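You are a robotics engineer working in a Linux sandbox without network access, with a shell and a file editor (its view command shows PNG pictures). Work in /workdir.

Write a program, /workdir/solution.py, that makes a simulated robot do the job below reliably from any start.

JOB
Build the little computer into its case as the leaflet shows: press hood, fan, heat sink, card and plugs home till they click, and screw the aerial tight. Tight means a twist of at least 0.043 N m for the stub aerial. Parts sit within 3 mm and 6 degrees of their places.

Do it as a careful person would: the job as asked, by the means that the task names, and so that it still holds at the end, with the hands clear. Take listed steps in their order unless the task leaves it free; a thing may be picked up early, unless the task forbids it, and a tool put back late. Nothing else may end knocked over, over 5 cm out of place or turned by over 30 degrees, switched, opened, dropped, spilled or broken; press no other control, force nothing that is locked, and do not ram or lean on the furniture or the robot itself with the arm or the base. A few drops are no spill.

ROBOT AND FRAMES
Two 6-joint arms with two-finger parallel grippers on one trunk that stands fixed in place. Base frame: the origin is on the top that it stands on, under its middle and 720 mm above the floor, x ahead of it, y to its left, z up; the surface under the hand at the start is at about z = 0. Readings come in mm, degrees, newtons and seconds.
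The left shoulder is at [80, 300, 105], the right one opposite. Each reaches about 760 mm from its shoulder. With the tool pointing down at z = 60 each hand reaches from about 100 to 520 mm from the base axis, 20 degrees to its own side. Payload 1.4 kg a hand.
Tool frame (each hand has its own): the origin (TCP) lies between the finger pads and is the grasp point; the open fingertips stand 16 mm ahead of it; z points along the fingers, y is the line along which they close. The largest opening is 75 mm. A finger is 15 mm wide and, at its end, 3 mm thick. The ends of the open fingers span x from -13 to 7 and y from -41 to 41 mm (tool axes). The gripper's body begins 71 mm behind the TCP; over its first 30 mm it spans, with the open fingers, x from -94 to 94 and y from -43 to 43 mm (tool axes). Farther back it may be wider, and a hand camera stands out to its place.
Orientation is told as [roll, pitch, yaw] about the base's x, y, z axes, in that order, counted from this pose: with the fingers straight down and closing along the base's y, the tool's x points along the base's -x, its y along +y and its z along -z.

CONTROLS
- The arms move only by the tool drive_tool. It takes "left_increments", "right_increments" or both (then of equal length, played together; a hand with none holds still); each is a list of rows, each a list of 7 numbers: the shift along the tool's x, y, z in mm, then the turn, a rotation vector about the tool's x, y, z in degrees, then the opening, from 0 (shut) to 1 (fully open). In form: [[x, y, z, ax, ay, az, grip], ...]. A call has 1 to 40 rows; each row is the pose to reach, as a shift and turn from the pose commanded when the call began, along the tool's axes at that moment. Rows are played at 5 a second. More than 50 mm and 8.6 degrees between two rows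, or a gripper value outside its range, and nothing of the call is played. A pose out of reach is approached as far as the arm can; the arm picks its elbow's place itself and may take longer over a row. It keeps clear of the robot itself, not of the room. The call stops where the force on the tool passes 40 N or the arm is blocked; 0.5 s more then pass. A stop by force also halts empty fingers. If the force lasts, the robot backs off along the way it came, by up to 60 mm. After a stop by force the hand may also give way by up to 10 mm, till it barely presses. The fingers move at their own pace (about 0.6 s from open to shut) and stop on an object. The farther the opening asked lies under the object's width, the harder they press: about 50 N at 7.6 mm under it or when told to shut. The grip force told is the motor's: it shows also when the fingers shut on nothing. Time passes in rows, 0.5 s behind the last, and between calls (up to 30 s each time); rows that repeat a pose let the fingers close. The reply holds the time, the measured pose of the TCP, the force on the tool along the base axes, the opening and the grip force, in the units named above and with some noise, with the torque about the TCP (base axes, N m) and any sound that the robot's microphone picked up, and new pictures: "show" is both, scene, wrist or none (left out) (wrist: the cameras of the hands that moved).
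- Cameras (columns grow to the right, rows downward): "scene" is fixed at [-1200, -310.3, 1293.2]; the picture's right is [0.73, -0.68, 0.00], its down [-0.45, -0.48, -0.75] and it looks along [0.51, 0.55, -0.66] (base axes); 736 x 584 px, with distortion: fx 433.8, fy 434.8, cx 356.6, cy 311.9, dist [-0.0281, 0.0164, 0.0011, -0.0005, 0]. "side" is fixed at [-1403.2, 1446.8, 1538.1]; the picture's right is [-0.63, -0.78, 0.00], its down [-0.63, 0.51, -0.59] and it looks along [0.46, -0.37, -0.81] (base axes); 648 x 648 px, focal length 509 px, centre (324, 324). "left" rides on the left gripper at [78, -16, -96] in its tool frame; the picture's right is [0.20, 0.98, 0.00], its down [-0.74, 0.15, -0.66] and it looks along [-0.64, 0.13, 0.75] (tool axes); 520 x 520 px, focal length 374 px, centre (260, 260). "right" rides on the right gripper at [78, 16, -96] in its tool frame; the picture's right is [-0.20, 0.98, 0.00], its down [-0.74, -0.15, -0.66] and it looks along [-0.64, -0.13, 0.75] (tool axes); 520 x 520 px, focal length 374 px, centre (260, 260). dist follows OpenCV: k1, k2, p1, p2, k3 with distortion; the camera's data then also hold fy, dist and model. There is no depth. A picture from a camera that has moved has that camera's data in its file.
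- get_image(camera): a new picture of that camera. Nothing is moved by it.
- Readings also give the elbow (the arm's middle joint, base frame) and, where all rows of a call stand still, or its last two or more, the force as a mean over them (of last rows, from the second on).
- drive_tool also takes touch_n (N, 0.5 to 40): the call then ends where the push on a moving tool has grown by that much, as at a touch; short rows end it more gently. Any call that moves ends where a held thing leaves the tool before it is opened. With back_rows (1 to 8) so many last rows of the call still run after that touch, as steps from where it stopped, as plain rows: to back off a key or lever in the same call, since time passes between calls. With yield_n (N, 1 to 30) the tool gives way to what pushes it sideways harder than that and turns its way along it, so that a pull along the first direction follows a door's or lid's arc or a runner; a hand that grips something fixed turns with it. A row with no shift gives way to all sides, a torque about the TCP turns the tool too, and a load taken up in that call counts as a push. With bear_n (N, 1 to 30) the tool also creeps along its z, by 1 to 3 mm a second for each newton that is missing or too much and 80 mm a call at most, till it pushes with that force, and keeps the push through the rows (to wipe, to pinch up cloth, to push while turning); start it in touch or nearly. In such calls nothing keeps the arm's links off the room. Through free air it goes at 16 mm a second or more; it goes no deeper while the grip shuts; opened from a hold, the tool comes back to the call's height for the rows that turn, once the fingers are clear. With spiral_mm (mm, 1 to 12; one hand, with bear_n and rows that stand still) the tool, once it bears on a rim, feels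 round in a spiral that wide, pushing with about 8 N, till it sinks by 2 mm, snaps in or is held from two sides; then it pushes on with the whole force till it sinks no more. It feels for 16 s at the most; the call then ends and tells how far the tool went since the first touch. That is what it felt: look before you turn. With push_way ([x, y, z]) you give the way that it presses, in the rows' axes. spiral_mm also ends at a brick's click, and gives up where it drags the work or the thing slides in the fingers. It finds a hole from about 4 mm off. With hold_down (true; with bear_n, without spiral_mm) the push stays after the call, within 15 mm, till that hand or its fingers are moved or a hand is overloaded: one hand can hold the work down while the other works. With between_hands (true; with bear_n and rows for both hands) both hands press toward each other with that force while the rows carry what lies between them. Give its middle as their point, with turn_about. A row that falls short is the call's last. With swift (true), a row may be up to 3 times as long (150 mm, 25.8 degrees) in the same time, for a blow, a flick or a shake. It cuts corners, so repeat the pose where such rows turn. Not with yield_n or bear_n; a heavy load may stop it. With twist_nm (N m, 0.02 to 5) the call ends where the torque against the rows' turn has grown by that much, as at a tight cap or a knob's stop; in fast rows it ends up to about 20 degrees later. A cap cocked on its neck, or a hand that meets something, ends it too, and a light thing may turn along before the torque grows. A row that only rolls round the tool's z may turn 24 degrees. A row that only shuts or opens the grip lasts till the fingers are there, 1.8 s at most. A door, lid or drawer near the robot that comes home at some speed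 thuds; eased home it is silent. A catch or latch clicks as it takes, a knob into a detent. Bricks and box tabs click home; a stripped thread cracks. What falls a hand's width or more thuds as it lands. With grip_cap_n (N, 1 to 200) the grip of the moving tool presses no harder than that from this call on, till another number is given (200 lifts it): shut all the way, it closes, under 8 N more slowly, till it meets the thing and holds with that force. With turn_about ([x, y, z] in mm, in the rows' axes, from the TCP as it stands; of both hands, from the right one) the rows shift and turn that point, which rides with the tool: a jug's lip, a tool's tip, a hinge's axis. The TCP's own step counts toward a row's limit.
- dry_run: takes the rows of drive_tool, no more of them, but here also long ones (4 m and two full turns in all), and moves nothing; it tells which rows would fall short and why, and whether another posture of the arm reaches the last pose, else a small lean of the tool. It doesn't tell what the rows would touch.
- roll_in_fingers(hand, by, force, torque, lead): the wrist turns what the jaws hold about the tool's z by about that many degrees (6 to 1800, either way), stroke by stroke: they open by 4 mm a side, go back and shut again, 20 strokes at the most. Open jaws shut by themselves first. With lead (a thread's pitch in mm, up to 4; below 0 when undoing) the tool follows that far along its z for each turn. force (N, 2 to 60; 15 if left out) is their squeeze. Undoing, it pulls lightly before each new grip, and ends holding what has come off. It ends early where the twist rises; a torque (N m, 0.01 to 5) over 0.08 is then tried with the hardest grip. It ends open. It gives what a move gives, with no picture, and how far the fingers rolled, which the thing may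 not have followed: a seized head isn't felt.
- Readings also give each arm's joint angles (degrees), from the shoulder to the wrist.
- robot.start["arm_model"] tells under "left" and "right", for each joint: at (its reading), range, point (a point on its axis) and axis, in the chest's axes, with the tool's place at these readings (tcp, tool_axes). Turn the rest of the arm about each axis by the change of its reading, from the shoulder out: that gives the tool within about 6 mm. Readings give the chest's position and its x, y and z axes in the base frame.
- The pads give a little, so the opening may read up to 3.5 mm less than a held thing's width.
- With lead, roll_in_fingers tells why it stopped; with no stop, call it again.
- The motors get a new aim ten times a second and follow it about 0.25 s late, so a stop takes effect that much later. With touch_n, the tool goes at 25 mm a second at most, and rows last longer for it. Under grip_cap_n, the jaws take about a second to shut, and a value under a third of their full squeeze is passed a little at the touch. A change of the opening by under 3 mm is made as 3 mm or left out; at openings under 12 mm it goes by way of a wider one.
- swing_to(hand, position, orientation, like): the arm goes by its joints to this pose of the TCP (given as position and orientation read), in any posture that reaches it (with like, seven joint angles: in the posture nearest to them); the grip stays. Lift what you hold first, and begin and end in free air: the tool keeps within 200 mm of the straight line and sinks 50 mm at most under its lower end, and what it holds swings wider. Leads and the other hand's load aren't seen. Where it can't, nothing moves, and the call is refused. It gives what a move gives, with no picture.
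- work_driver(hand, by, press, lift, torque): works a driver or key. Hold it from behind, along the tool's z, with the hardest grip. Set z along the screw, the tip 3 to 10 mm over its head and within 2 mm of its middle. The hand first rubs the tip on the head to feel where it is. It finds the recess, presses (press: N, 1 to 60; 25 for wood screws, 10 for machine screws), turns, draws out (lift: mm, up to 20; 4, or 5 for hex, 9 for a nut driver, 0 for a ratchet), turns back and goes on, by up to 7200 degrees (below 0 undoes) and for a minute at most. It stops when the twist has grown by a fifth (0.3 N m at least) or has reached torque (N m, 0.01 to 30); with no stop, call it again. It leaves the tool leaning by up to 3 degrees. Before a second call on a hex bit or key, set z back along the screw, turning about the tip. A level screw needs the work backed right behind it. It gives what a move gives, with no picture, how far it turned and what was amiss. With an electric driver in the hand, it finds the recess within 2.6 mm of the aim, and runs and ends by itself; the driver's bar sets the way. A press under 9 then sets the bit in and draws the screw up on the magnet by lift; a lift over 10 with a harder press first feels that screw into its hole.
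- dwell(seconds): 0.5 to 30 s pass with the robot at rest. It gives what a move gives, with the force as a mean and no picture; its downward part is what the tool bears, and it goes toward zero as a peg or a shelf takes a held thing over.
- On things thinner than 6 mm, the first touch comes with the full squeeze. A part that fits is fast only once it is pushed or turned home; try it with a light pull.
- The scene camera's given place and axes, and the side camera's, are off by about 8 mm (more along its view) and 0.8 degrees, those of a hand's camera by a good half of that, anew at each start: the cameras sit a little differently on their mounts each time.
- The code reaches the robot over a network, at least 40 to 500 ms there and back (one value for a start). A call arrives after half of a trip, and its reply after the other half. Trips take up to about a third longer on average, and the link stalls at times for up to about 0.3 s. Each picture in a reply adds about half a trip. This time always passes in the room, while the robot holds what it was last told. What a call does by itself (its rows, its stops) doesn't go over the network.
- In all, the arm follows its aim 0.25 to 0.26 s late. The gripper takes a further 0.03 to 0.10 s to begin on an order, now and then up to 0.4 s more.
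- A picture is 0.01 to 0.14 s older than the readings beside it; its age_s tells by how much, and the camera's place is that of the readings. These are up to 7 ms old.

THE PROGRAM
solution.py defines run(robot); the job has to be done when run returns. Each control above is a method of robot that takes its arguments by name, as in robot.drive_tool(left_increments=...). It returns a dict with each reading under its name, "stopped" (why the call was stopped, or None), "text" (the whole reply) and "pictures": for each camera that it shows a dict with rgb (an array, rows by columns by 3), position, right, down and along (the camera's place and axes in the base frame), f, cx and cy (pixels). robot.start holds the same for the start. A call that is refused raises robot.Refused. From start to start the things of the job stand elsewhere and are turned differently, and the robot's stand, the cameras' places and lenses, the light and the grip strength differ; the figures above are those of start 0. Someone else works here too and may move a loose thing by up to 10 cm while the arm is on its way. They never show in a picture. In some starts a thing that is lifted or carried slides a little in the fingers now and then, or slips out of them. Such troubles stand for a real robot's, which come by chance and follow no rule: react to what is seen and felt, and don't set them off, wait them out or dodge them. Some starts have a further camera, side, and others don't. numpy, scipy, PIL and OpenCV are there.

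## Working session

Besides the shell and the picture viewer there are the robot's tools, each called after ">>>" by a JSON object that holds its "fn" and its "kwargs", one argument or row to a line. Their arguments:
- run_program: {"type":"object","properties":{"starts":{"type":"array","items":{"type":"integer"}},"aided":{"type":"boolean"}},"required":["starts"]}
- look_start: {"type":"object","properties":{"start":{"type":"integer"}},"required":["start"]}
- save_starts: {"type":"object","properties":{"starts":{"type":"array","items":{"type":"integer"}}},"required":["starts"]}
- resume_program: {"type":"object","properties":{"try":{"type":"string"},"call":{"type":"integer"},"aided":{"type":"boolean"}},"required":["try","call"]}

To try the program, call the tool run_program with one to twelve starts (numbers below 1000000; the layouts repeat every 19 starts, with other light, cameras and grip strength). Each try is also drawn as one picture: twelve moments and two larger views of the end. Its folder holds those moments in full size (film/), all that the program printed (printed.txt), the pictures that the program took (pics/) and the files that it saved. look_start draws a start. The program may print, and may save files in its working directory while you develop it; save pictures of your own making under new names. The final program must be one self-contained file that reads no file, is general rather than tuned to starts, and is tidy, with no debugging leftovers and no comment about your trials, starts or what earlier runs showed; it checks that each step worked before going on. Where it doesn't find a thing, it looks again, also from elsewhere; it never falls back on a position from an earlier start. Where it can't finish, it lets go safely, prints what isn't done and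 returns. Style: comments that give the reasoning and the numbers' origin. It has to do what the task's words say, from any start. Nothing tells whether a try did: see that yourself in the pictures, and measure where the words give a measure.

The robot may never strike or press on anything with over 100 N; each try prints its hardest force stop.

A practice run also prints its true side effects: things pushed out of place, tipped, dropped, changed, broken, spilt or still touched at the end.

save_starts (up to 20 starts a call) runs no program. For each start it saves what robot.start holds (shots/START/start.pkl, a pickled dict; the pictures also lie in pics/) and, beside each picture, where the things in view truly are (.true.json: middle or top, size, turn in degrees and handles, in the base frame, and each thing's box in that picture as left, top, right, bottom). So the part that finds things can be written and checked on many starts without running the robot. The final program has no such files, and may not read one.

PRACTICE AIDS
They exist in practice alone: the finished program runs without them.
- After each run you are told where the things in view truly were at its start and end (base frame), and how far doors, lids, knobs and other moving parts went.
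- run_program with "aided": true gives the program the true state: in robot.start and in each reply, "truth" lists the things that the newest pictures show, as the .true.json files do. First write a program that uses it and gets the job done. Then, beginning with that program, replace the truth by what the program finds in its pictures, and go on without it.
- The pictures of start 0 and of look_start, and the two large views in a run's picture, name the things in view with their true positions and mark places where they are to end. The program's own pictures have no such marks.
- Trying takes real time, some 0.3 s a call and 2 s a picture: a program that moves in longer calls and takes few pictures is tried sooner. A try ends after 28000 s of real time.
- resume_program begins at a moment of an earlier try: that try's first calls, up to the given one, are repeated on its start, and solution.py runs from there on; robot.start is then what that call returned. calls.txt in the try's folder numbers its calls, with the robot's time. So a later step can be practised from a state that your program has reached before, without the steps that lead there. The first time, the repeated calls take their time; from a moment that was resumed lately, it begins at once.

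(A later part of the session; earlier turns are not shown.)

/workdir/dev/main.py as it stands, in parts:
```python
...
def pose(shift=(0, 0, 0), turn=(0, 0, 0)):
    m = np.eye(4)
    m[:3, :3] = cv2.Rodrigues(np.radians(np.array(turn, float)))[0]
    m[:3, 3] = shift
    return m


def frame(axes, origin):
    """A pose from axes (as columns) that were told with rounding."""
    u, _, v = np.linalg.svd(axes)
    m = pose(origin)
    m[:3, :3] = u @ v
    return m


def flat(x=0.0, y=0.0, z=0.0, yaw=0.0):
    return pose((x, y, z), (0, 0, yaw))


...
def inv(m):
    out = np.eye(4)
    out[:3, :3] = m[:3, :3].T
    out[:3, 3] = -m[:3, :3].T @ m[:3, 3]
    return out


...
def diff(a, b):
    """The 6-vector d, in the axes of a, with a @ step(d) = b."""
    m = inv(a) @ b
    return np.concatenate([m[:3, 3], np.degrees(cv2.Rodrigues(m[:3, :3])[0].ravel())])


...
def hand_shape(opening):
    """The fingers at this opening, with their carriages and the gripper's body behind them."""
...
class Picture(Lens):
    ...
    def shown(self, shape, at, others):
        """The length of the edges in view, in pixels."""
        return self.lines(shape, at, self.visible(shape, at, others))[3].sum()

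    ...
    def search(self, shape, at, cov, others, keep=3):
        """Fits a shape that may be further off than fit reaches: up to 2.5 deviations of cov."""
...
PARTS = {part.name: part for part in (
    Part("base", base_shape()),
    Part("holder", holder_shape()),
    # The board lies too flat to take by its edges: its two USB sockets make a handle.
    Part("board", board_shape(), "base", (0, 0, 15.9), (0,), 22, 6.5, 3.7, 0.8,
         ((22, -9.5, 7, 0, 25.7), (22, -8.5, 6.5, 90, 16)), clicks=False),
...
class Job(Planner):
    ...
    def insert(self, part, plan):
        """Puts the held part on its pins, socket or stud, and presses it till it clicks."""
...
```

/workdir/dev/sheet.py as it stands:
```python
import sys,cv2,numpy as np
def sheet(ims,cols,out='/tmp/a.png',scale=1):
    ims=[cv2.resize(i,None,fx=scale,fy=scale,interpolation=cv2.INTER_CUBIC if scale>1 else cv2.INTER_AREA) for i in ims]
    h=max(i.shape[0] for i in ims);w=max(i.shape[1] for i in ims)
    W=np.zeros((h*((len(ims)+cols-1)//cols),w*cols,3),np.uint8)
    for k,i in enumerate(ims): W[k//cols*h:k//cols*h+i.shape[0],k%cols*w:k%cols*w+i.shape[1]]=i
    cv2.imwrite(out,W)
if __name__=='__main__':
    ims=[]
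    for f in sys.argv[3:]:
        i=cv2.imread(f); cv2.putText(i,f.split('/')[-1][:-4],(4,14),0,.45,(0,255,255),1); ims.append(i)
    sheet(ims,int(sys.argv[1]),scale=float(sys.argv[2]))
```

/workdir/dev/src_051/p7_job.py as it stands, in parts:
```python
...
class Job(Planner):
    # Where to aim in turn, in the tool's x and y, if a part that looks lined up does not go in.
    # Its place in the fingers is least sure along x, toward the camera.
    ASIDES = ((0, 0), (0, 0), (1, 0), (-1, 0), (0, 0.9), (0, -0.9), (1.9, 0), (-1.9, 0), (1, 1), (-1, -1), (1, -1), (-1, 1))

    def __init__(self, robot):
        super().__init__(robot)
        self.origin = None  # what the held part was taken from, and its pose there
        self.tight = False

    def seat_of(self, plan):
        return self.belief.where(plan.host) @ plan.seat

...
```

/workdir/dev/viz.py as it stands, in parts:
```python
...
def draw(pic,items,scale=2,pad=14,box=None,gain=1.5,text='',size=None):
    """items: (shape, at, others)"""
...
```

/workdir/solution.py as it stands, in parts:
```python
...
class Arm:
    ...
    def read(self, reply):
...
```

```bash
cd /workdir/dev; cat > /tmp/f.py <<'E'
import sys,json,glob; sys.path.insert(0,'/workdir/dev')
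from viz import *
def load(n):
    f=glob.glob(f'/workdir/runs/052_start1086/pics/{n}_right.png')[0]; c=json.load(open(f[:-3]+'json')); c['rgb']=cv2.imread(f)[:,:,::-1].copy()
    return Picture(c), frame(np.array([c['right'],c['down'],c['along']]),c['position']) if False else np.block([[np.array([c['right'],c['down'],c['along']]).T,np.array(c['position'])[:,None]],[np.zeros((1,3)),np.ones((1,1))]])
S={n:p.shape for n,p in PARTS.items()}
L=dict(base=np.eye(4),board=flat(0,0,15.9),hood=flat(0,0,10)); L['fan']=L['hood']@flat(-18,-8,37.8)
seat=L['board']@flat(22.05,0,2.9)
ims=[]
for n,h in ((712,11),(720,11),(736,11),(744,11),(1100,11),(1486,14),(1488,11),(1494,0)):
    try: pic,eye=load(n)
    except Exception as e: print(n,e); continue
    U,_,V=np.linalg.svd(eye[:3,:3]); eye[:3,:3]=U@V
    at=inv(eye)@flat(328,-60,0,72)
    hood=pic.search(S['hood'],at@L['hood'],np.diag(np.square([9,9,7,3,3,3])),[],keep=6)
    for _ in range(2):
        b=hood.at@inv(L['hood']); oth=lambda but:[(S[k],b@L[k],0.3) for k in L if k!=but]+([(S['receiver'],b@seat@flat(z=h),1.0)] if but!='receiver' else [])
        hood=pic.search(S['hood'],hood.at,np.diag(np.square([1.5,1.5,1.5,1,1,1])),oth('hood'),keep=3)
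    b=hood.at@inv(L['hood'])
    board=pic.search(S['board'],b@L['board'],np.diag(np.square([.8,.8,.3,.3,.3,.5])),oth('board'),keep=3)
    base=pic.search(S['base'],b,np.diag(np.square([.8,.8,.5,.5,.5,.5])),oth('base'),keep=3)
    hand=(hand_shape(19),inv(pose((78,16,-96))@frame(np.array([[-0.20,0.98,0],[-0.74,-0.15,-0.66],[-0.64,-0.13,0.75]]),(0,0,0))) if False else None)
    plug=pic.search(S['receiver'],b@seat@flat(z=h),np.diag(np.square([1.5,1.5,1.5,1.5,1.5,1.5])),oth('receiver'),keep=4)
    print(n,'scores',*[f'{f.score:.2f}' for f in (hood,board,base,plug)],'board-hood',diff(b@L['board'],board.at),'base-hood',diff(b,base.at),'\n      plug-seat(hood)',diff(b@seat,plug.at),'plug-seat(board)',diff(board.at@inv(L['board'])@seat,plug.at))
    ims.append(cv2.resize(draw(pic,[(S['hood'],hood.at,oth('hood')),(S['board'],board.at,oth('board')),(S['receiver'],plug.at,oth('receiver'))],scale=4,box=(175,100,310,250),text=str(n)),(480,533)))
while len(ims)%4: ims.append(ims[0]*0)
cv2.imwrite('/tmp/b.png',np.vstack([np.hstack(ims[i:i+4]) for i in range(0,len(ims),4)]))
E
python /tmp/f.py
```

```text
712 scores 0.65 0.65 0.80 0.74 board-hood [-0.57  0.51 -0.11  0.2  -0.19  0.23] base-hood [ 0.05  0.39  0.68  1.24  0.29 -0.17] 
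      plug-seat(hood) [ 0.86 -0.04 10.75 -0.25 -1.02 -0.47] plug-seat(board) [ 1.48 -0.59 10.78 -0.44 -0.83 -0.69]
720 scores 0.64 0.64 0.80 0.74 board-hood [-0.55  0.54 -0.03  0.05 -0.13  0.21] base-hood [-0.04 -0.02 -0.09 -0.33  0.34 -0.07] 
      plug-seat(hood) [ 0.29  0.42 10.37  0.11 -0.92 -1.31] plug-seat(board) [ 0.88 -0.2  10.35  0.06 -0.78 -1.52]
736 scores 0.63 0.65 0.82 0.73 board-hood [-0.62  0.54 -0.02  0.17 -0.15  0.11] base-hood [ 0.02 -0.18 -0.83 -1.33  0.2  -0.13] 
      plug-seat(hood) [ 1.63 -0.34 11.34 -0.6  -2.28 -0.74] plug-seat(board) [ 2.29 -0.89 11.3  -0.77 -2.12 -0.85]
744 scores 0.64 0.65 0.82 0.74 board-hood [-0.64  0.47 -0.01  0.15 -0.1   0.23] base-hood [-0.02 -0.28 -1.01 -1.66  0.17 -0.09] 
      plug-seat(hood) [ 1.76 -0.33 11.32 -0.57 -2.37 -0.99] plug-seat(board) [ 2.42 -0.86 11.29 -0.73 -2.27 -1.22]
1100 scores 0.65 0.67 0.81 0.74 board-hood [-0.6   0.58 -0.07  0.11 -0.05  0.1 ] base-hood [-0.02 -0.27 -0.97 -1.61  0.2  -0.09] 
      plug-seat(hood) [ 1.4   0.2  11.12 -0.24 -2.11 -0.43] plug-seat(board) [ 2.01 -0.4  11.16 -0.35 -2.06 -0.53]
1486 scores 0.66 0.63 0.82 0.72 board-hood [-0.66  0.51  0.11  0.13 -0.02  0.11] base-hood [-0.03 -0.24 -0.49 -1.01  0.14 -0.08] 
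      plug-seat(hood) [-0.03  0.21 15.46 -0.64 -0.19  0.61] plug-seat(board) [ 0.64 -0.3  15.33 -0.77 -0.16  0.5 ]
1488 scores 0.68 0.68 0.80 0.73 board-hood [-0.62  0.41 -0.03  0.19 -0.17  0.14] base-hood [ 0.05 -0.07  0.02 -0.26 -0.06 -0.18] 
      plug-seat(hood) [ 0.08  0.83  8.86 -0.1   0.18  0.2 ] plug-seat(board) [ 0.73  0.4   8.82 -0.29  0.34  0.06]
1494 scores 0.66 0.64 0.83 0.71 board-hood [-0.32  0.18 -0.09  0.19 -0.11  0.84] base-hood [ 0.01 -0.23 -0.72 -1.24  0.1  -0.1 ] 
      plug-seat(hood) [-0.14  0.41 -0.35 -2.1   0.59  0.53] plug-seat(board) [ 0.19 -0.09 -0.31 -2.29  0.72 -0.31]
```

View /tmp/b.png

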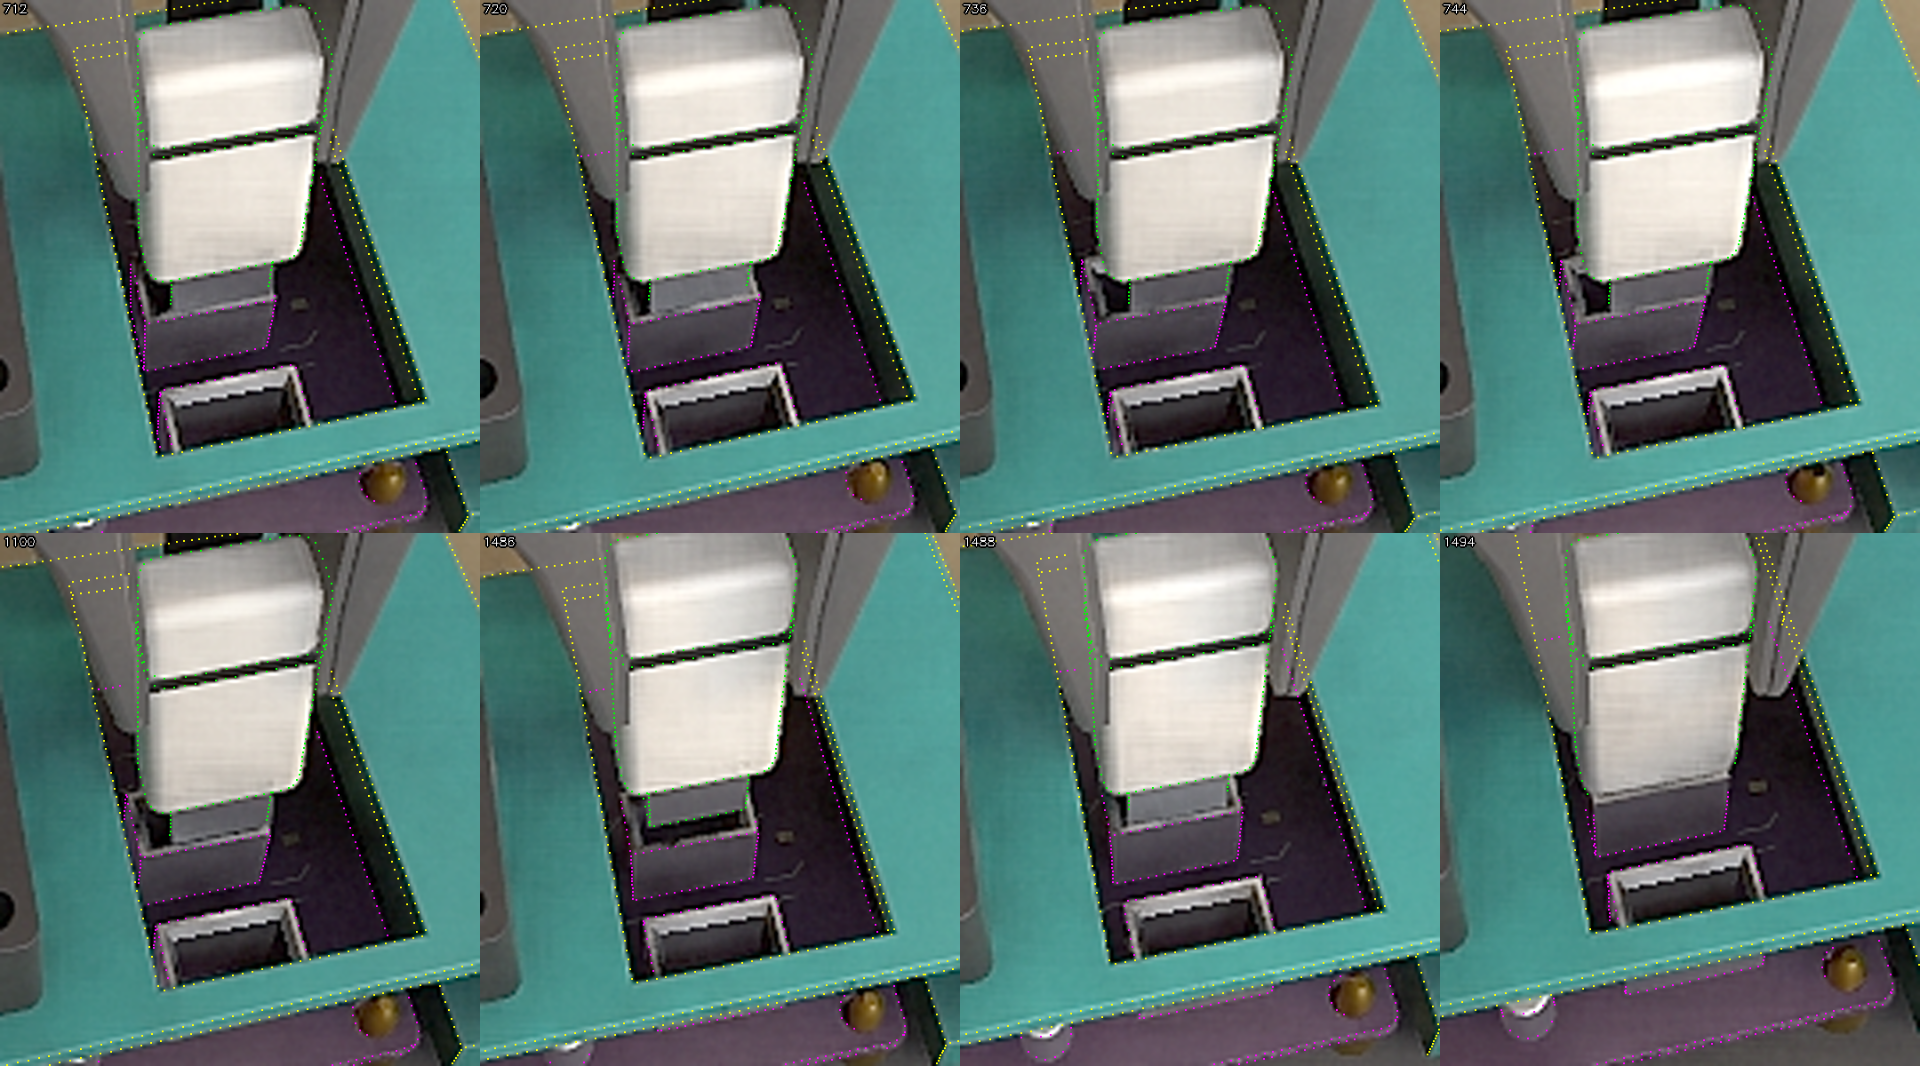

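```bash
cd /workdir/dev; sed -n '293,306p' ../solution.py; grep -n "HOVER =" ../solution.py; python - <<'E'
s=open('/tmp/f.py').read()
s=s.replace("for n,h in ((712,11),(720,11),(736,11),(744,11),(1100,11),(1486,14),(1488,11),(1494,0)):","""ks=sorted(int(f.split('/')[-1].split('_')[0]) for f in glob.glob('/workdir/runs/052_start1086/pics/*right.png'))
for n,h in [(k,14) for k in ks if 701<k<905]:""")
s=s.replace("np.square([1.5,1.5,1.5,1.5,1.5,1.5])),oth('receiver')","np.square([2,2,5,1.5,1.5,1.5])),oth('receiver')")
i=s.index("    print(n,'scores'"); s=s[:i]+"    print(n,f'{plug.score:.2f}',diff(board.at@inv(L['board'])@seat,plug.at),flush=True)\n"
open('/tmp/g.py','w').write(s)
E
python /tmp/g.py
```

```text
def hood_shape():
    s = Shape().prism((0, 0), oblong(117.7, 58.7, 3), 35.2, 37.8, solid=False)
    s.prism((24, 0), oblong(28, 51), 35.2, 37.8, hollow=True)
    for at, size in (((-24, 0), (68, 58.7)), ((48, 0), (20, 58.7)), ((24, 27.4), (30, 3.8)), ((24, -27.4), (30, 3.8))):
        s.prism(at, oblong(*size), 35.2, 37.8, edges=False)  # the roof round the window
    s.mark((-18, -8), circle(25, 32), 37.8)
    for a, b in CORNERS:
        s.turned((-18 + 13 * a, -8 + 13 * b), [(37.8, 2.9), (43, 2.9), (43.8, 1.4)])
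    for a in (1, -1):
        s.prism((57.2 * a, 0), oblong(3.6, 58.2), 9.5, 35.2, foot=False)
        s.prism((53.1 * a, 0), oblong(12, 58.5), 0, 9.5)
    return s.done()


1623:    HOVER = 4.5   # how far over its pins, socket or stud a part is lined up
702 0.71 [ 0.33 -0.92 25.96 -0.45  0.24 -0.09]
705 0.68 [ 3.34 -3.08 15.73 -1.35 -0.69 -0.3 ]
708 0.73 [ 1.68 -0.38 16.56 -0.64 -1.27 -0.25]
710 0.75 [ 1.48 -0.6  10.79 -0.32 -0.6  -0.32]
712 0.74 [ 1.48 -0.54 10.66 -0.5  -0.75 -0.62]
720 0.74 [ 0.9  -0.09 10.08 -0.05 -0.68 -1.43]
722 0.72 [ 1.07  1.09 22.7  -0.72 -1.75 -1.83]
725 0.74 [ 3.17  0.72 17.57 -0.28 -2.04 -0.37]
728 0.72 [ 2.43 -1.27 15.27 -0.39 -2.38 -0.59]
731 0.72 [ 2.83 -0.49 17.06 -0.52 -2.26 -0.63]
734 0.74 [ 2.11 -0.86 11.11 -0.54 -1.19 -0.68]
736 0.73 [ 2.32 -0.79 11.05 -0.87 -2.02 -0.75]
744 0.74 [ 2.43 -0.87 11.33 -0.71 -2.29 -1.24]
746 0.73 [ 1.55 -0.35 22.5  -0.86 -1.73 -0.99]
749 0.70 [ 2.96 -1.66 14.46 -0.87 -2.29 -0.86]
752 0.72 [ 2.99 -1.46 17.32 -0.77 -2.61 -0.83]
755 0.72 [ 2.56 -1.86 16.55 -0.81 -2.41 -0.81]
758 0.72 [ 3.19 -0.96 15.87 -0.97 -2.94 -0.44]
761 0.73 [ 2.32 -2.36 14.85 -0.55 -2.41 -0.95]
764 0.71 [ 2.65 -1.93 16.17 -0.96 -2.39 -0.88]
767 0.74 [ 2.44 -0.92 16.41 -0.61 -2.51 -0.75]
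770 0.71 [ 2.62 -2.85 15.63 -0.81 -2.48 -0.81]
773 0.73 [ 2.35 -1.07 16.16 -0.75 -2.27 -0.56]
776 0.73 [ 2.29 -1.62 11.65 -0.81 -1.7  -0.82]
778 0.73 [ 2.47 -1.65 11.58 -1.22 -2.74 -1.11]
786 0.73 [ 2.55 -1.76 11.66 -1.34 -2.92 -1.5 ]
788 0.72 [ 1.23 -1.16 21.71 -1.12 -1.67 -1.31]
791 0.71 [ 1.29 -0.1  27.37 -0.36 -1.28 -1.1 ]
794 0.74 [ 2.14  0.7  16.62 -0.57 -2.22 -1.19]
796 0.74 [ 2.68  0.22 11.31 -0.64 -1.87 -1.13]
798 0.72 [ 2.91  0.16 11.06 -0.98 -2.46 -0.67]
806 0.68 [ 2.78  0.47 10.27 -0.67 -1.46  0.1 ]
808 0.73 [ 1.35  0.83 23.98 -0.7  -1.9  -0.83]
811 0.73 [ 2.78 -0.12 16.58 -0.8  -2.68 -0.84]
815 0.73 [ 2.85 -0.73 17.99 -0.48 -2.86 -0.59]
818 0.72 [ 2.64 -0.21 16.01 -0.69 -2.66 -0.96]
821 0.68 [ 1.67 -1.37 15.76 -0.95 -1.68 -0.5 ]
824 0.72 [ 2.22 -0.91 14.93 -0.8  -2.44 -0.87]
827 0.72 [ 1.85 -0.58 15.52 -0.58 -2.26 -0.77]
830 0.73 [ 1.01 -0.93 15.13 -0.51 -1.56 -0.98]
832 0.73 [ 2.49 -1.5  11.73 -0.69 -2.1  -0.84]
834 0.72 [ 2.65 -1.23 10.93 -1.54 -2.31 -0.64]
842 0.68 [ 2.08 -1.49 11.44 -1.35 -0.81 -0.25]
844 0.72 [ 0.48 -1.03 22.87 -1.   -1.2  -1.65]
847 0.72 [ 1.39  0.   27.66 -0.39 -1.42 -1.22]
850 0.75 [ 2.58  0.68 15.19 -0.65 -2.63 -1.12]
853 0.73 [ 2.57  0.41 13.39 -0.24 -2.85 -0.61]
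855 0.73 [ 2.67 -0.43 10.96 -0.67 -1.97 -0.98]
858 0.69 [ 2.46 -0.6  10.85 -1.04 -0.85  0.1 ]
866 0.69 [ 2.65 -0.64 10.96 -1.   -0.99 -0.21]
868 0.72 [ 1.23  0.12 26.32 -0.67 -1.6  -1.04]
871 0.70 [ 2.35 -3.08 18.04 -1.09 -2.24 -1.05]
874 0.67 [ 2.19 -2.61 17.06 -0.37 -1.08 -0.11]
877 0.70 [ 2.54 -2.15 15.26 -0.92 -2.2  -0.89]
880 0.66 [ 2.9  -1.05 15.06 -1.36 -2.18 -0.52]
883 0.72 [ 2.18 -2.21 16.51 -0.46 -2.29 -0.89]
885 0.71 [ 1.99 -2.86 10.75 -1.11 -1.43 -0.75]
887 0.68 [ 1.67 -3.3  11.5  -1.17 -0.78 -0.4 ]
895 0.71 [ 2.38 -3.13 10.85 -1.42 -2.49 -1.38]
897 0.73 [-0.42 -2.46 23.17 -0.46 -0.93 -1.54]
900 0.72 [ 1.45  1.2  28.85 -0.38 -1.39 -0.7 ]
904 0.74 [ 2.64  1.83 17.11 -0.73 -2.53 -0.61]
```

```bash
cd /workdir/dev; sed -n '769,884p' ../solution.py; ls ../runs/052_start1086/pics | grep png | head -5;  ls ../runs/052_start1086/pics | grep png | sort -n | awk -F_ '$1>670 && $1<706' | tr '\n' ' '
```

```text
class Belief:
    # What a joint's gear gives under the hand's weight, in degrees for each mm of its lever.
    SAG = np.array([0, 0.0009, 0.0009, 0.006, 0.006, 0])
    BIAS = np.array([1.2, 1.2, 1.2, 1.5, 1.5, 2.5])  # the readings' lasting errors
    STRAY = np.array([0.12, 0.12, 0.12, 0.2, 0.2, 0.2])  # and those that change with the posture

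    def __init__(self, arms):
        self.arms, self.slots, self.cov = arms, {}, np.zeros((0, 0))
        self.parent, self.local, self.errors, self.posture = {}, {}, {}, {}
        for side, arm in arms.items():
            self.put(side + " foot", "table", pose(arm.points[0]), (4, 4, 2, 0.5, 0.5, 0.5))
            camera = arm.robot.start["pictures"][side]
            mount = inv(arm.tool) @ frame(np.c_[camera["right"], camera["down"], camera["along"]], camera["position"])
            self.put(side + " eye", side, mount, (2.5, 2.5, 5.5, 0.35, 0.35, 0.35))
            for kind, spread in (("bias", self.BIAS), ("stray", self.STRAY)):
                self.renew((side, kind), spread)
                self.errors[side, kind] = np.zeros(6)
            self.posture[side] = arm.joints

    def renew(self, key, spread):
        if key not in self.slots:
            self.slots[key] = slice(len(self.cov), len(self.cov) + 6)
            self.cov = np.pad(self.cov, (0, 6))
        self.cov[self.slots[key]] = self.cov[:, self.slots[key]] = 0
        self.loosen(key, spread)

    def loosen(self, key, spread):
        """Adds doubt: six standard deviations, or a covariance."""
        self.cov[self.slots[key], self.slots[key]] += np.diag(np.square(spread)) if np.ndim(spread) == 1 else spread

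    def put(self, name, parent, local, spread):
        self.parent[name], self.local[name] = parent, local
        self.renew(name, spread)

    def attach(self, name, parent):
        """Hangs a frame from another parent, where it is."""
        local, slopes = self.relative(parent, name)
        change = np.eye(len(self.cov))
        change[self.slots[name]] = slopes
        self.parent[name], self.local[name], self.cov = parent, local, change @ self.cov @ change.T

    def offsets(self, side, joints):
        tool, points, axes = self.arms[side].chain(joints)
        levers = (np.cross(carry(tool, np.array([-35, 0, -100])) - points, (0, 0, -1)) * axes).sum(1)
        return self.errors[side, "bias"] + self.errors[side, "stray"] + self.SAG * levers

    def stand(self, side):
        return self.local[side + " foot"] @ pose(-self.arms[side].points[0])

    def tool_at(self, side, joints):
        """Where the tool truly is when the joints read so."""
        return self.stand(side) @ self.arms[side].forward(joints + self.offsets(side, joints))

    def joints_for(self, side, goal, seed=None, margin=None):
        """What the joints must read for the tool to be truly at the goal, or None."""
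        arm, goal = self.arms[side], inv(self.stand(side)) @ goal
        joints = arm.solve(goal, seed)
        if margin is None:
            return None if joints is None else joints - self.offsets(side, joints - self.offsets(side, joints))
        near = seed if joints is None else joints
        return arm.solve(goal @ inv(arm.forward(near + self.offsets(side, near))) @ arm.forward(near), seed, margin)

    def where(self, name):
        if name == "table":
            return np.eye(4)
        if name in self.arms:
            return self.tool_at(name, self.arms[name].joints)
        return self.where(self.parent[name]) @ self.local[name]

    def slopes(self, name):
        """How the frame moves, in the table's axes, with each number of the state."""
        if name == "table":
            return np.zeros((6, len(self.cov)))
        if name in self.arms:
            out, (_, points, axes) = self.slopes(name + " foot"), self.arms[name].chain(self.arms[name].joints)
            out[:, self.slots[name, "bias"]] = out[:, self.slots[name, "stray"]] = np.c_[np.radians(np.cross(points, axes)), axes].T
        else:
            out = self.slopes(self.parent[name])
            out[:, self.slots[name]] = adjoint(self.where(name))
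        return out

    def relative(self, a, b):
        """The pose of b in a, and how it moves with the state."""
        at = self.where(b)
        return inv(self.where(a)) @ at, adjoint(inv(at)) @ (self.slopes(b) - self.slopes(a))

    def moved(self, side):
        """The passing errors fade over some 40 degrees of motion, and new ones come."""
        joints, key = self.arms[side].joints, (side, "stray")
        kept = np.exp(-norm(joints - self.posture[side]) / 40 - 0.02)
        self.errors[key] *= kept
        self.cov[self.slots[key]] *= kept
        self.cov[:, self.slots[key]] *= kept
        self.loosen(key, self.STRAY * np.sqrt(1 - kept ** 2))
        self.posture[side] = joints

    def learn(self, eye, name, fit, floor):
        """Takes in a fit. No fit is better than the shape's sizes are: floor is its least covariance."""
        at, slopes = self.relative(eye, name)
        soften = np.linalg.inv(np.eye(6) + fit.info @ floor)
        info, evidence = soften @ fit.info, soften @ (fit.info @ diff(at, fit.at) + fit.pull)
        gain = self.cov @ slopes.T @ np.linalg.inv(np.eye(6) + info @ slopes @ self.cov @ slopes.T)
        change = gain @ evidence
        self.cov -= gain @ info @ slopes @ self.cov
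        self.cov = (self.cov + self.cov.T) / 2
        for key, slot in self.slots.items():
            if key in self.local:
                self.local[key] = self.local[key] @ step(change[slot])
            else:
                self.errors[key] += change[slot]
        for side, arm in self.arms.items():
            # The wrist's pitch cannot be aimed over 86.5 degrees, and may stick where it truly is at 88.
            arm.limits[1, 3] = min(86.5, 88 - self.errors[side, "bias"][3])


# ---------------------------------------------------------------------------------------------
000_left.png
000_right.png
000_scene.png
000_side.png
007_left.png
673_right.png 675_right.png 687_right.png 690_right.png 692_right.png 693_right.png 695_right.png 699_right.png 702_right.png 705_right.png 
```

```bash
cd /workdir/dev; cat > /tmp/h.py <<'E'
s=open('/tmp/f.py').read(); exec(s[:s.index('ims=[]')])
ims=[]
# camera-to-hand from the open fingers
pic,eye=load('000')
c=json.load(open('/workdir/runs/052_start1086/pics/000_right.json'))
A=np.array([[-0.20,0.98,0],[-0.74,-0.15,-0.66],[-0.64,-0.13,0.75]]).T; U,_,V=np.linalg.svd(A); M=np.eye(4); M[:3,:3]=U@V; M[:3,3]=(78,16,-96)
hand=pic.search(hand_shape(75),inv(M),np.diag(np.square([3,3,5,1,1,1])),[],keep=5); print('hand',hand.score,diff(inv(M),hand.at))
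for n,h in ((708,16.5),(731,17),(755,16.5),(827,15.5),(1100,11),(1200,14),(1483,15),(1486,15)):
    try: pic,eye=load(n)
    except Exception as e: print(n,e); continue
    U,_,V=np.linalg.svd(eye[:3,:3]); eye[:3,:3]=U@V
    at=inv(eye)@flat(328,-60,0,72)
    hood=pic.search(S['hood'],at@L['hood'],np.diag(np.square([9,9,7,3,3,3])),[],keep=6)
    b=hood.at@inv(L['hood']); oth=[(S[k],b@L[k],0.3) for k in L]
    board=pic.search(S['board'],b@L['board'],np.diag(np.square([.8,.8,.3,.3,.3,.5])),[o for o in oth if o[0] is not S['board']],keep=3)
    st=board.at@inv(L['board'])@seat
    plug=pic.search(S['receiver'],b@seat@flat(z=h),np.diag(np.square([2,2,3,1.5,1.5,1.5])),oth,keep=4)
    hh=pic.search(hand_shape(16),hand.at,np.diag(np.square([1,1,1,.3,.3,.3])),[(S['receiver'],plug.at,.3)],keep=3)
    o2=oth+[(hand_shape(19),hand.at,0.8)]
    p2=pic.search(S['receiver'],plug.at,np.diag(np.square([1,1,1,1.5,1.5,1.5])),o2,keep=2)
    share=pic.shown(S['receiver'],p2.at,o2)/pic.shown(S['receiver'],p2.at,o2[-1:])
    loc=inv(hand.at)@p2.at
    print(n,f'{plug.score:.2f} {p2.score:.2f} px {plug.pixels:.0f} {p2.pixels:.0f} share {share:.2f}','free',diff(st,plug.at),'hidden',diff(st,p2.at),'\n     in hand: origin',loc[:3,3],'x',loc[:3,0],'z',loc[:3,2],'hand shift',diff(hand.at,hh.at),f'{hh.score:.2f}',flush=True)
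    ims.append(cv2.resize(draw(pic,[(hand_shape(16),hand.at,[]),(S['receiver'],p2.at,o2)],scale=4,box=(175,130,310,280),text=str(n)),(480,533)))
while len(ims)%4: ims.append(ims[0]*0)
cv2.imwrite('/tmp/b.png',np.vstack([np.hstack(ims[i:i+4]) for i in range(0,len(ims),4)]))
E
python /tmp/h.py
```

```text
hand 0.6676076169879439 [ 4.59 -3.28  1.64  0.65  0.06  0.51]
708 0.73 0.75 px 346 266 share 1.00 free [ 1.67 -0.37 16.56 -0.72 -1.31 -0.28] hidden [ 1.21 -0.28 16.37 -0.77  0.27  0.47] 
     in hand: origin [-1.15  0.41 50.88] x [-0.03 -1.    0.06] z [ 0.   -0.06 -1.  ] hand shift [ 2.36  0.32 -2.64 -0.18 -0.51 -0.6 ] 0.76
731 0.74 0.74 px 344 265 share 1.00 free [ 2.76 -0.97 18.36 -0.74 -2.   -0.95] hidden [ 2.26 -0.89 18.18 -0.79 -0.21 -0.13] 
     in hand: origin [-1.25  0.62 50.84] x [-0.02 -1.    0.06] z [ 0.01 -0.06 -1.  ] hand shift [ 2.11  0.16 -2.43  0.06 -0.65 -0.27] 0.76
755 0.73 0.74 px 343 264 share 1.00 free [ 2.53 -1.92 16.7  -0.81 -2.46 -0.88] hidden [ 2.37 -1.78 16.37 -0.93 -1.14 -0.27] 
     in hand: origin [-1.47  0.27 51.29] x [-0.02 -1.    0.06] z [ 0.01 -0.06 -1.  ] hand shift [ 1.98  0.11 -2.25  0.1  -0.69 -0.25] 0.75
827 0.73 0.75 px 344 265 share 1.00 free [ 1.9  -0.51 15.38 -0.99 -2.18 -0.88] hidden [ 1.47 -0.41 15.17 -1.04 -0.48 -0.15] 
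     in hand: origin [-1.19  0.61 50.74] x [-0.03 -1.    0.06] z [ 0.01 -0.06 -1.  ] hand shift [ 2.24  0.27 -2.47 -0.13 -0.54 -0.54] 0.74
1100 0.73 0.77 px 323 242 share 0.92 free [ 2.05 -0.32 10.95 -0.52 -1.99 -0.6 ] hidden [ 1.71 -0.25 10.82 -0.54 -0.57  0.  ] 
     in hand: origin [-1.44  0.45 50.69] x [-0.04 -1.    0.06] z [ 0.01 -0.06 -1.  ] hand shift [ 2.64  0.4  -3.16 -0.17 -0.57 -0.56] 0.75
1200 0.72 0.76 px 324 240 share 0.92 free [ 2.48 -0.82 11.22 -0.95 -2.2  -0.72] hidden [ 2.17 -0.74 11.01 -1.02 -0.82 -0.16] 
     in hand: origin [-1.49  0.53 50.56] x [-0.04 -1.    0.06] z [ 0.01 -0.06 -1.  ] hand shift [ 2.4   0.29 -2.86 -0.06 -0.66 -0.45] 0.74
1483 0.71 0.87 px 342 227 share 1.00 free [ 0.38  0.73 16.23 -1.16 -0.4   0.43] hidden [-0.03  0.23 17.37 -0.7   0.01  0.54] 
     in hand: origin [-3.2  -0.19 49.77] x [-0.01 -1.    0.01] z [ 0.01 -0.01 -1.  ] hand shift [ 2.56  0.39 -2.87 -0.24 -0.46 -0.67] 0.76
1486 0.72 0.82 px 343 248 share 1.00 free [ 0.63 -0.35 15.49 -0.69 -0.24  0.47] hidden [ 0.13 -0.51 15.86 -0.51  1.24  1.19] 
     in hand: origin [-3.38  0.08 50.14] x [-0.02 -1.    0.03] z [ 0.   -0.03 -1.  ] hand shift [ 2.35  0.24 -2.75  0.02 -0.6  -0.27] 0.77
```

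View /tmp/b.png

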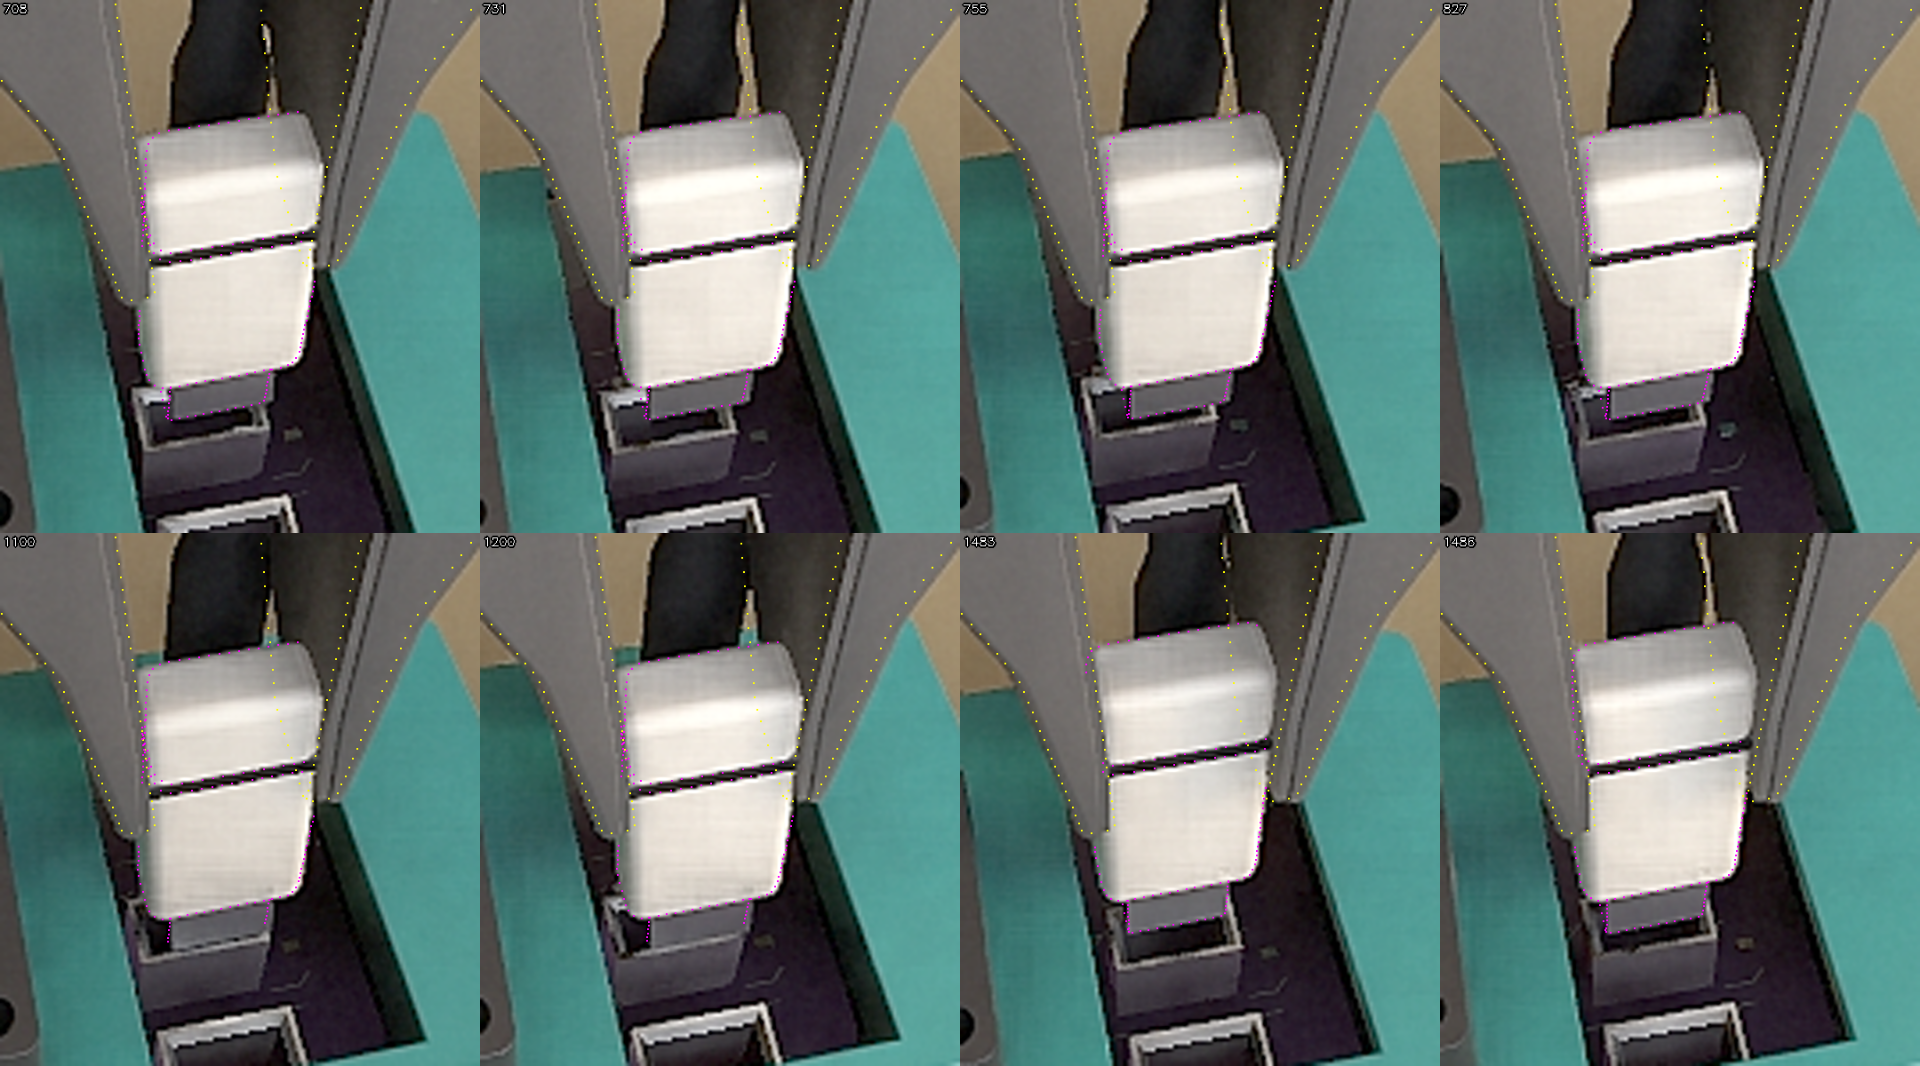

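```bash
cd /workdir/dev; grep -n -B3 -A1 "ASIDES = " ../src/p7_job.py; python - <<'E'
f='/workdir/src/p7_job.py'; s=open(f).read()
a='''    # Its place in the fingers is least sure along x, toward the camera.
    ASIDES = ((0, 0), (0, 0), (1, 0), (-1, 0), (0, 0.9), (0, -0.9), (1.9, 0), (-1.9, 0), (1, 1), (-1, -1), (1, -1), (-1, 1))
'''
b='''    # Its place in the fingers is least sure along x, toward the camera; but shading on a rounded
    # edge can pass for a tilt of 3 degrees, which is 2 mm along y at a plug's end.
    ASIDES = ((0, 0), (0, 0), (1, 0), (-1, 0), (0, 0.9), (0, -0.9), (1.9, 0), (-1.9, 0), (0, 1.9), (0, -1.9),
              (1, 1), (-1, -1), (1, -1), (-1, 1))
'''
assert s.count(a)==1; open(f,'w').write(s.replace(a,b))
E
python build.py final; diff final_051.py ../solution.py; cp ../solution.py final_054.py; python -m py_compile ../solution.py && echo ok
```

```text
6-class Job(Planner):
7-    # Where to aim in turn, in the tool's x and y, if a part that looks lined up does not go in.
8-    # Its place in the fingers is least sure along x, toward the camera.
9:    ASIDES = ((0, 0), (0, 0), (1, 0), (-1, 0), (0, 0.9), (0, -0.9), (1.9, 0), (-1.9, 0), (1, 1), (-1, -1), (1, -1), (-1, 1))
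10-
1853,1854c1853,1856
<     # Its place in the fingers is least sure along x, toward the camera.
<     ASIDES = ((0, 0), (0, 0), (1, 0), (-1, 0), (0, 0.9), (0, -0.9), (1.9, 0), (-1.9, 0), (1, 1), (-1, -1), (1, -1), (-1, 1))
---
>     # Its place in the fingers is least sure along x, toward the camera; but shading on a rounded
>     # edge can pass for a tilt of 3 degrees, which is 2 mm along y at a plug's end.
>     ASIDES = ((0, 0), (0, 0), (1, 0), (-1, 0), (0, 0.9), (0, -0.9), (1.9, 0), (-1.9, 0), (0, 1.9), (0, -1.9),
>               (1, 1), (-1, -1), (1, -1), (-1, 1))
ok
```

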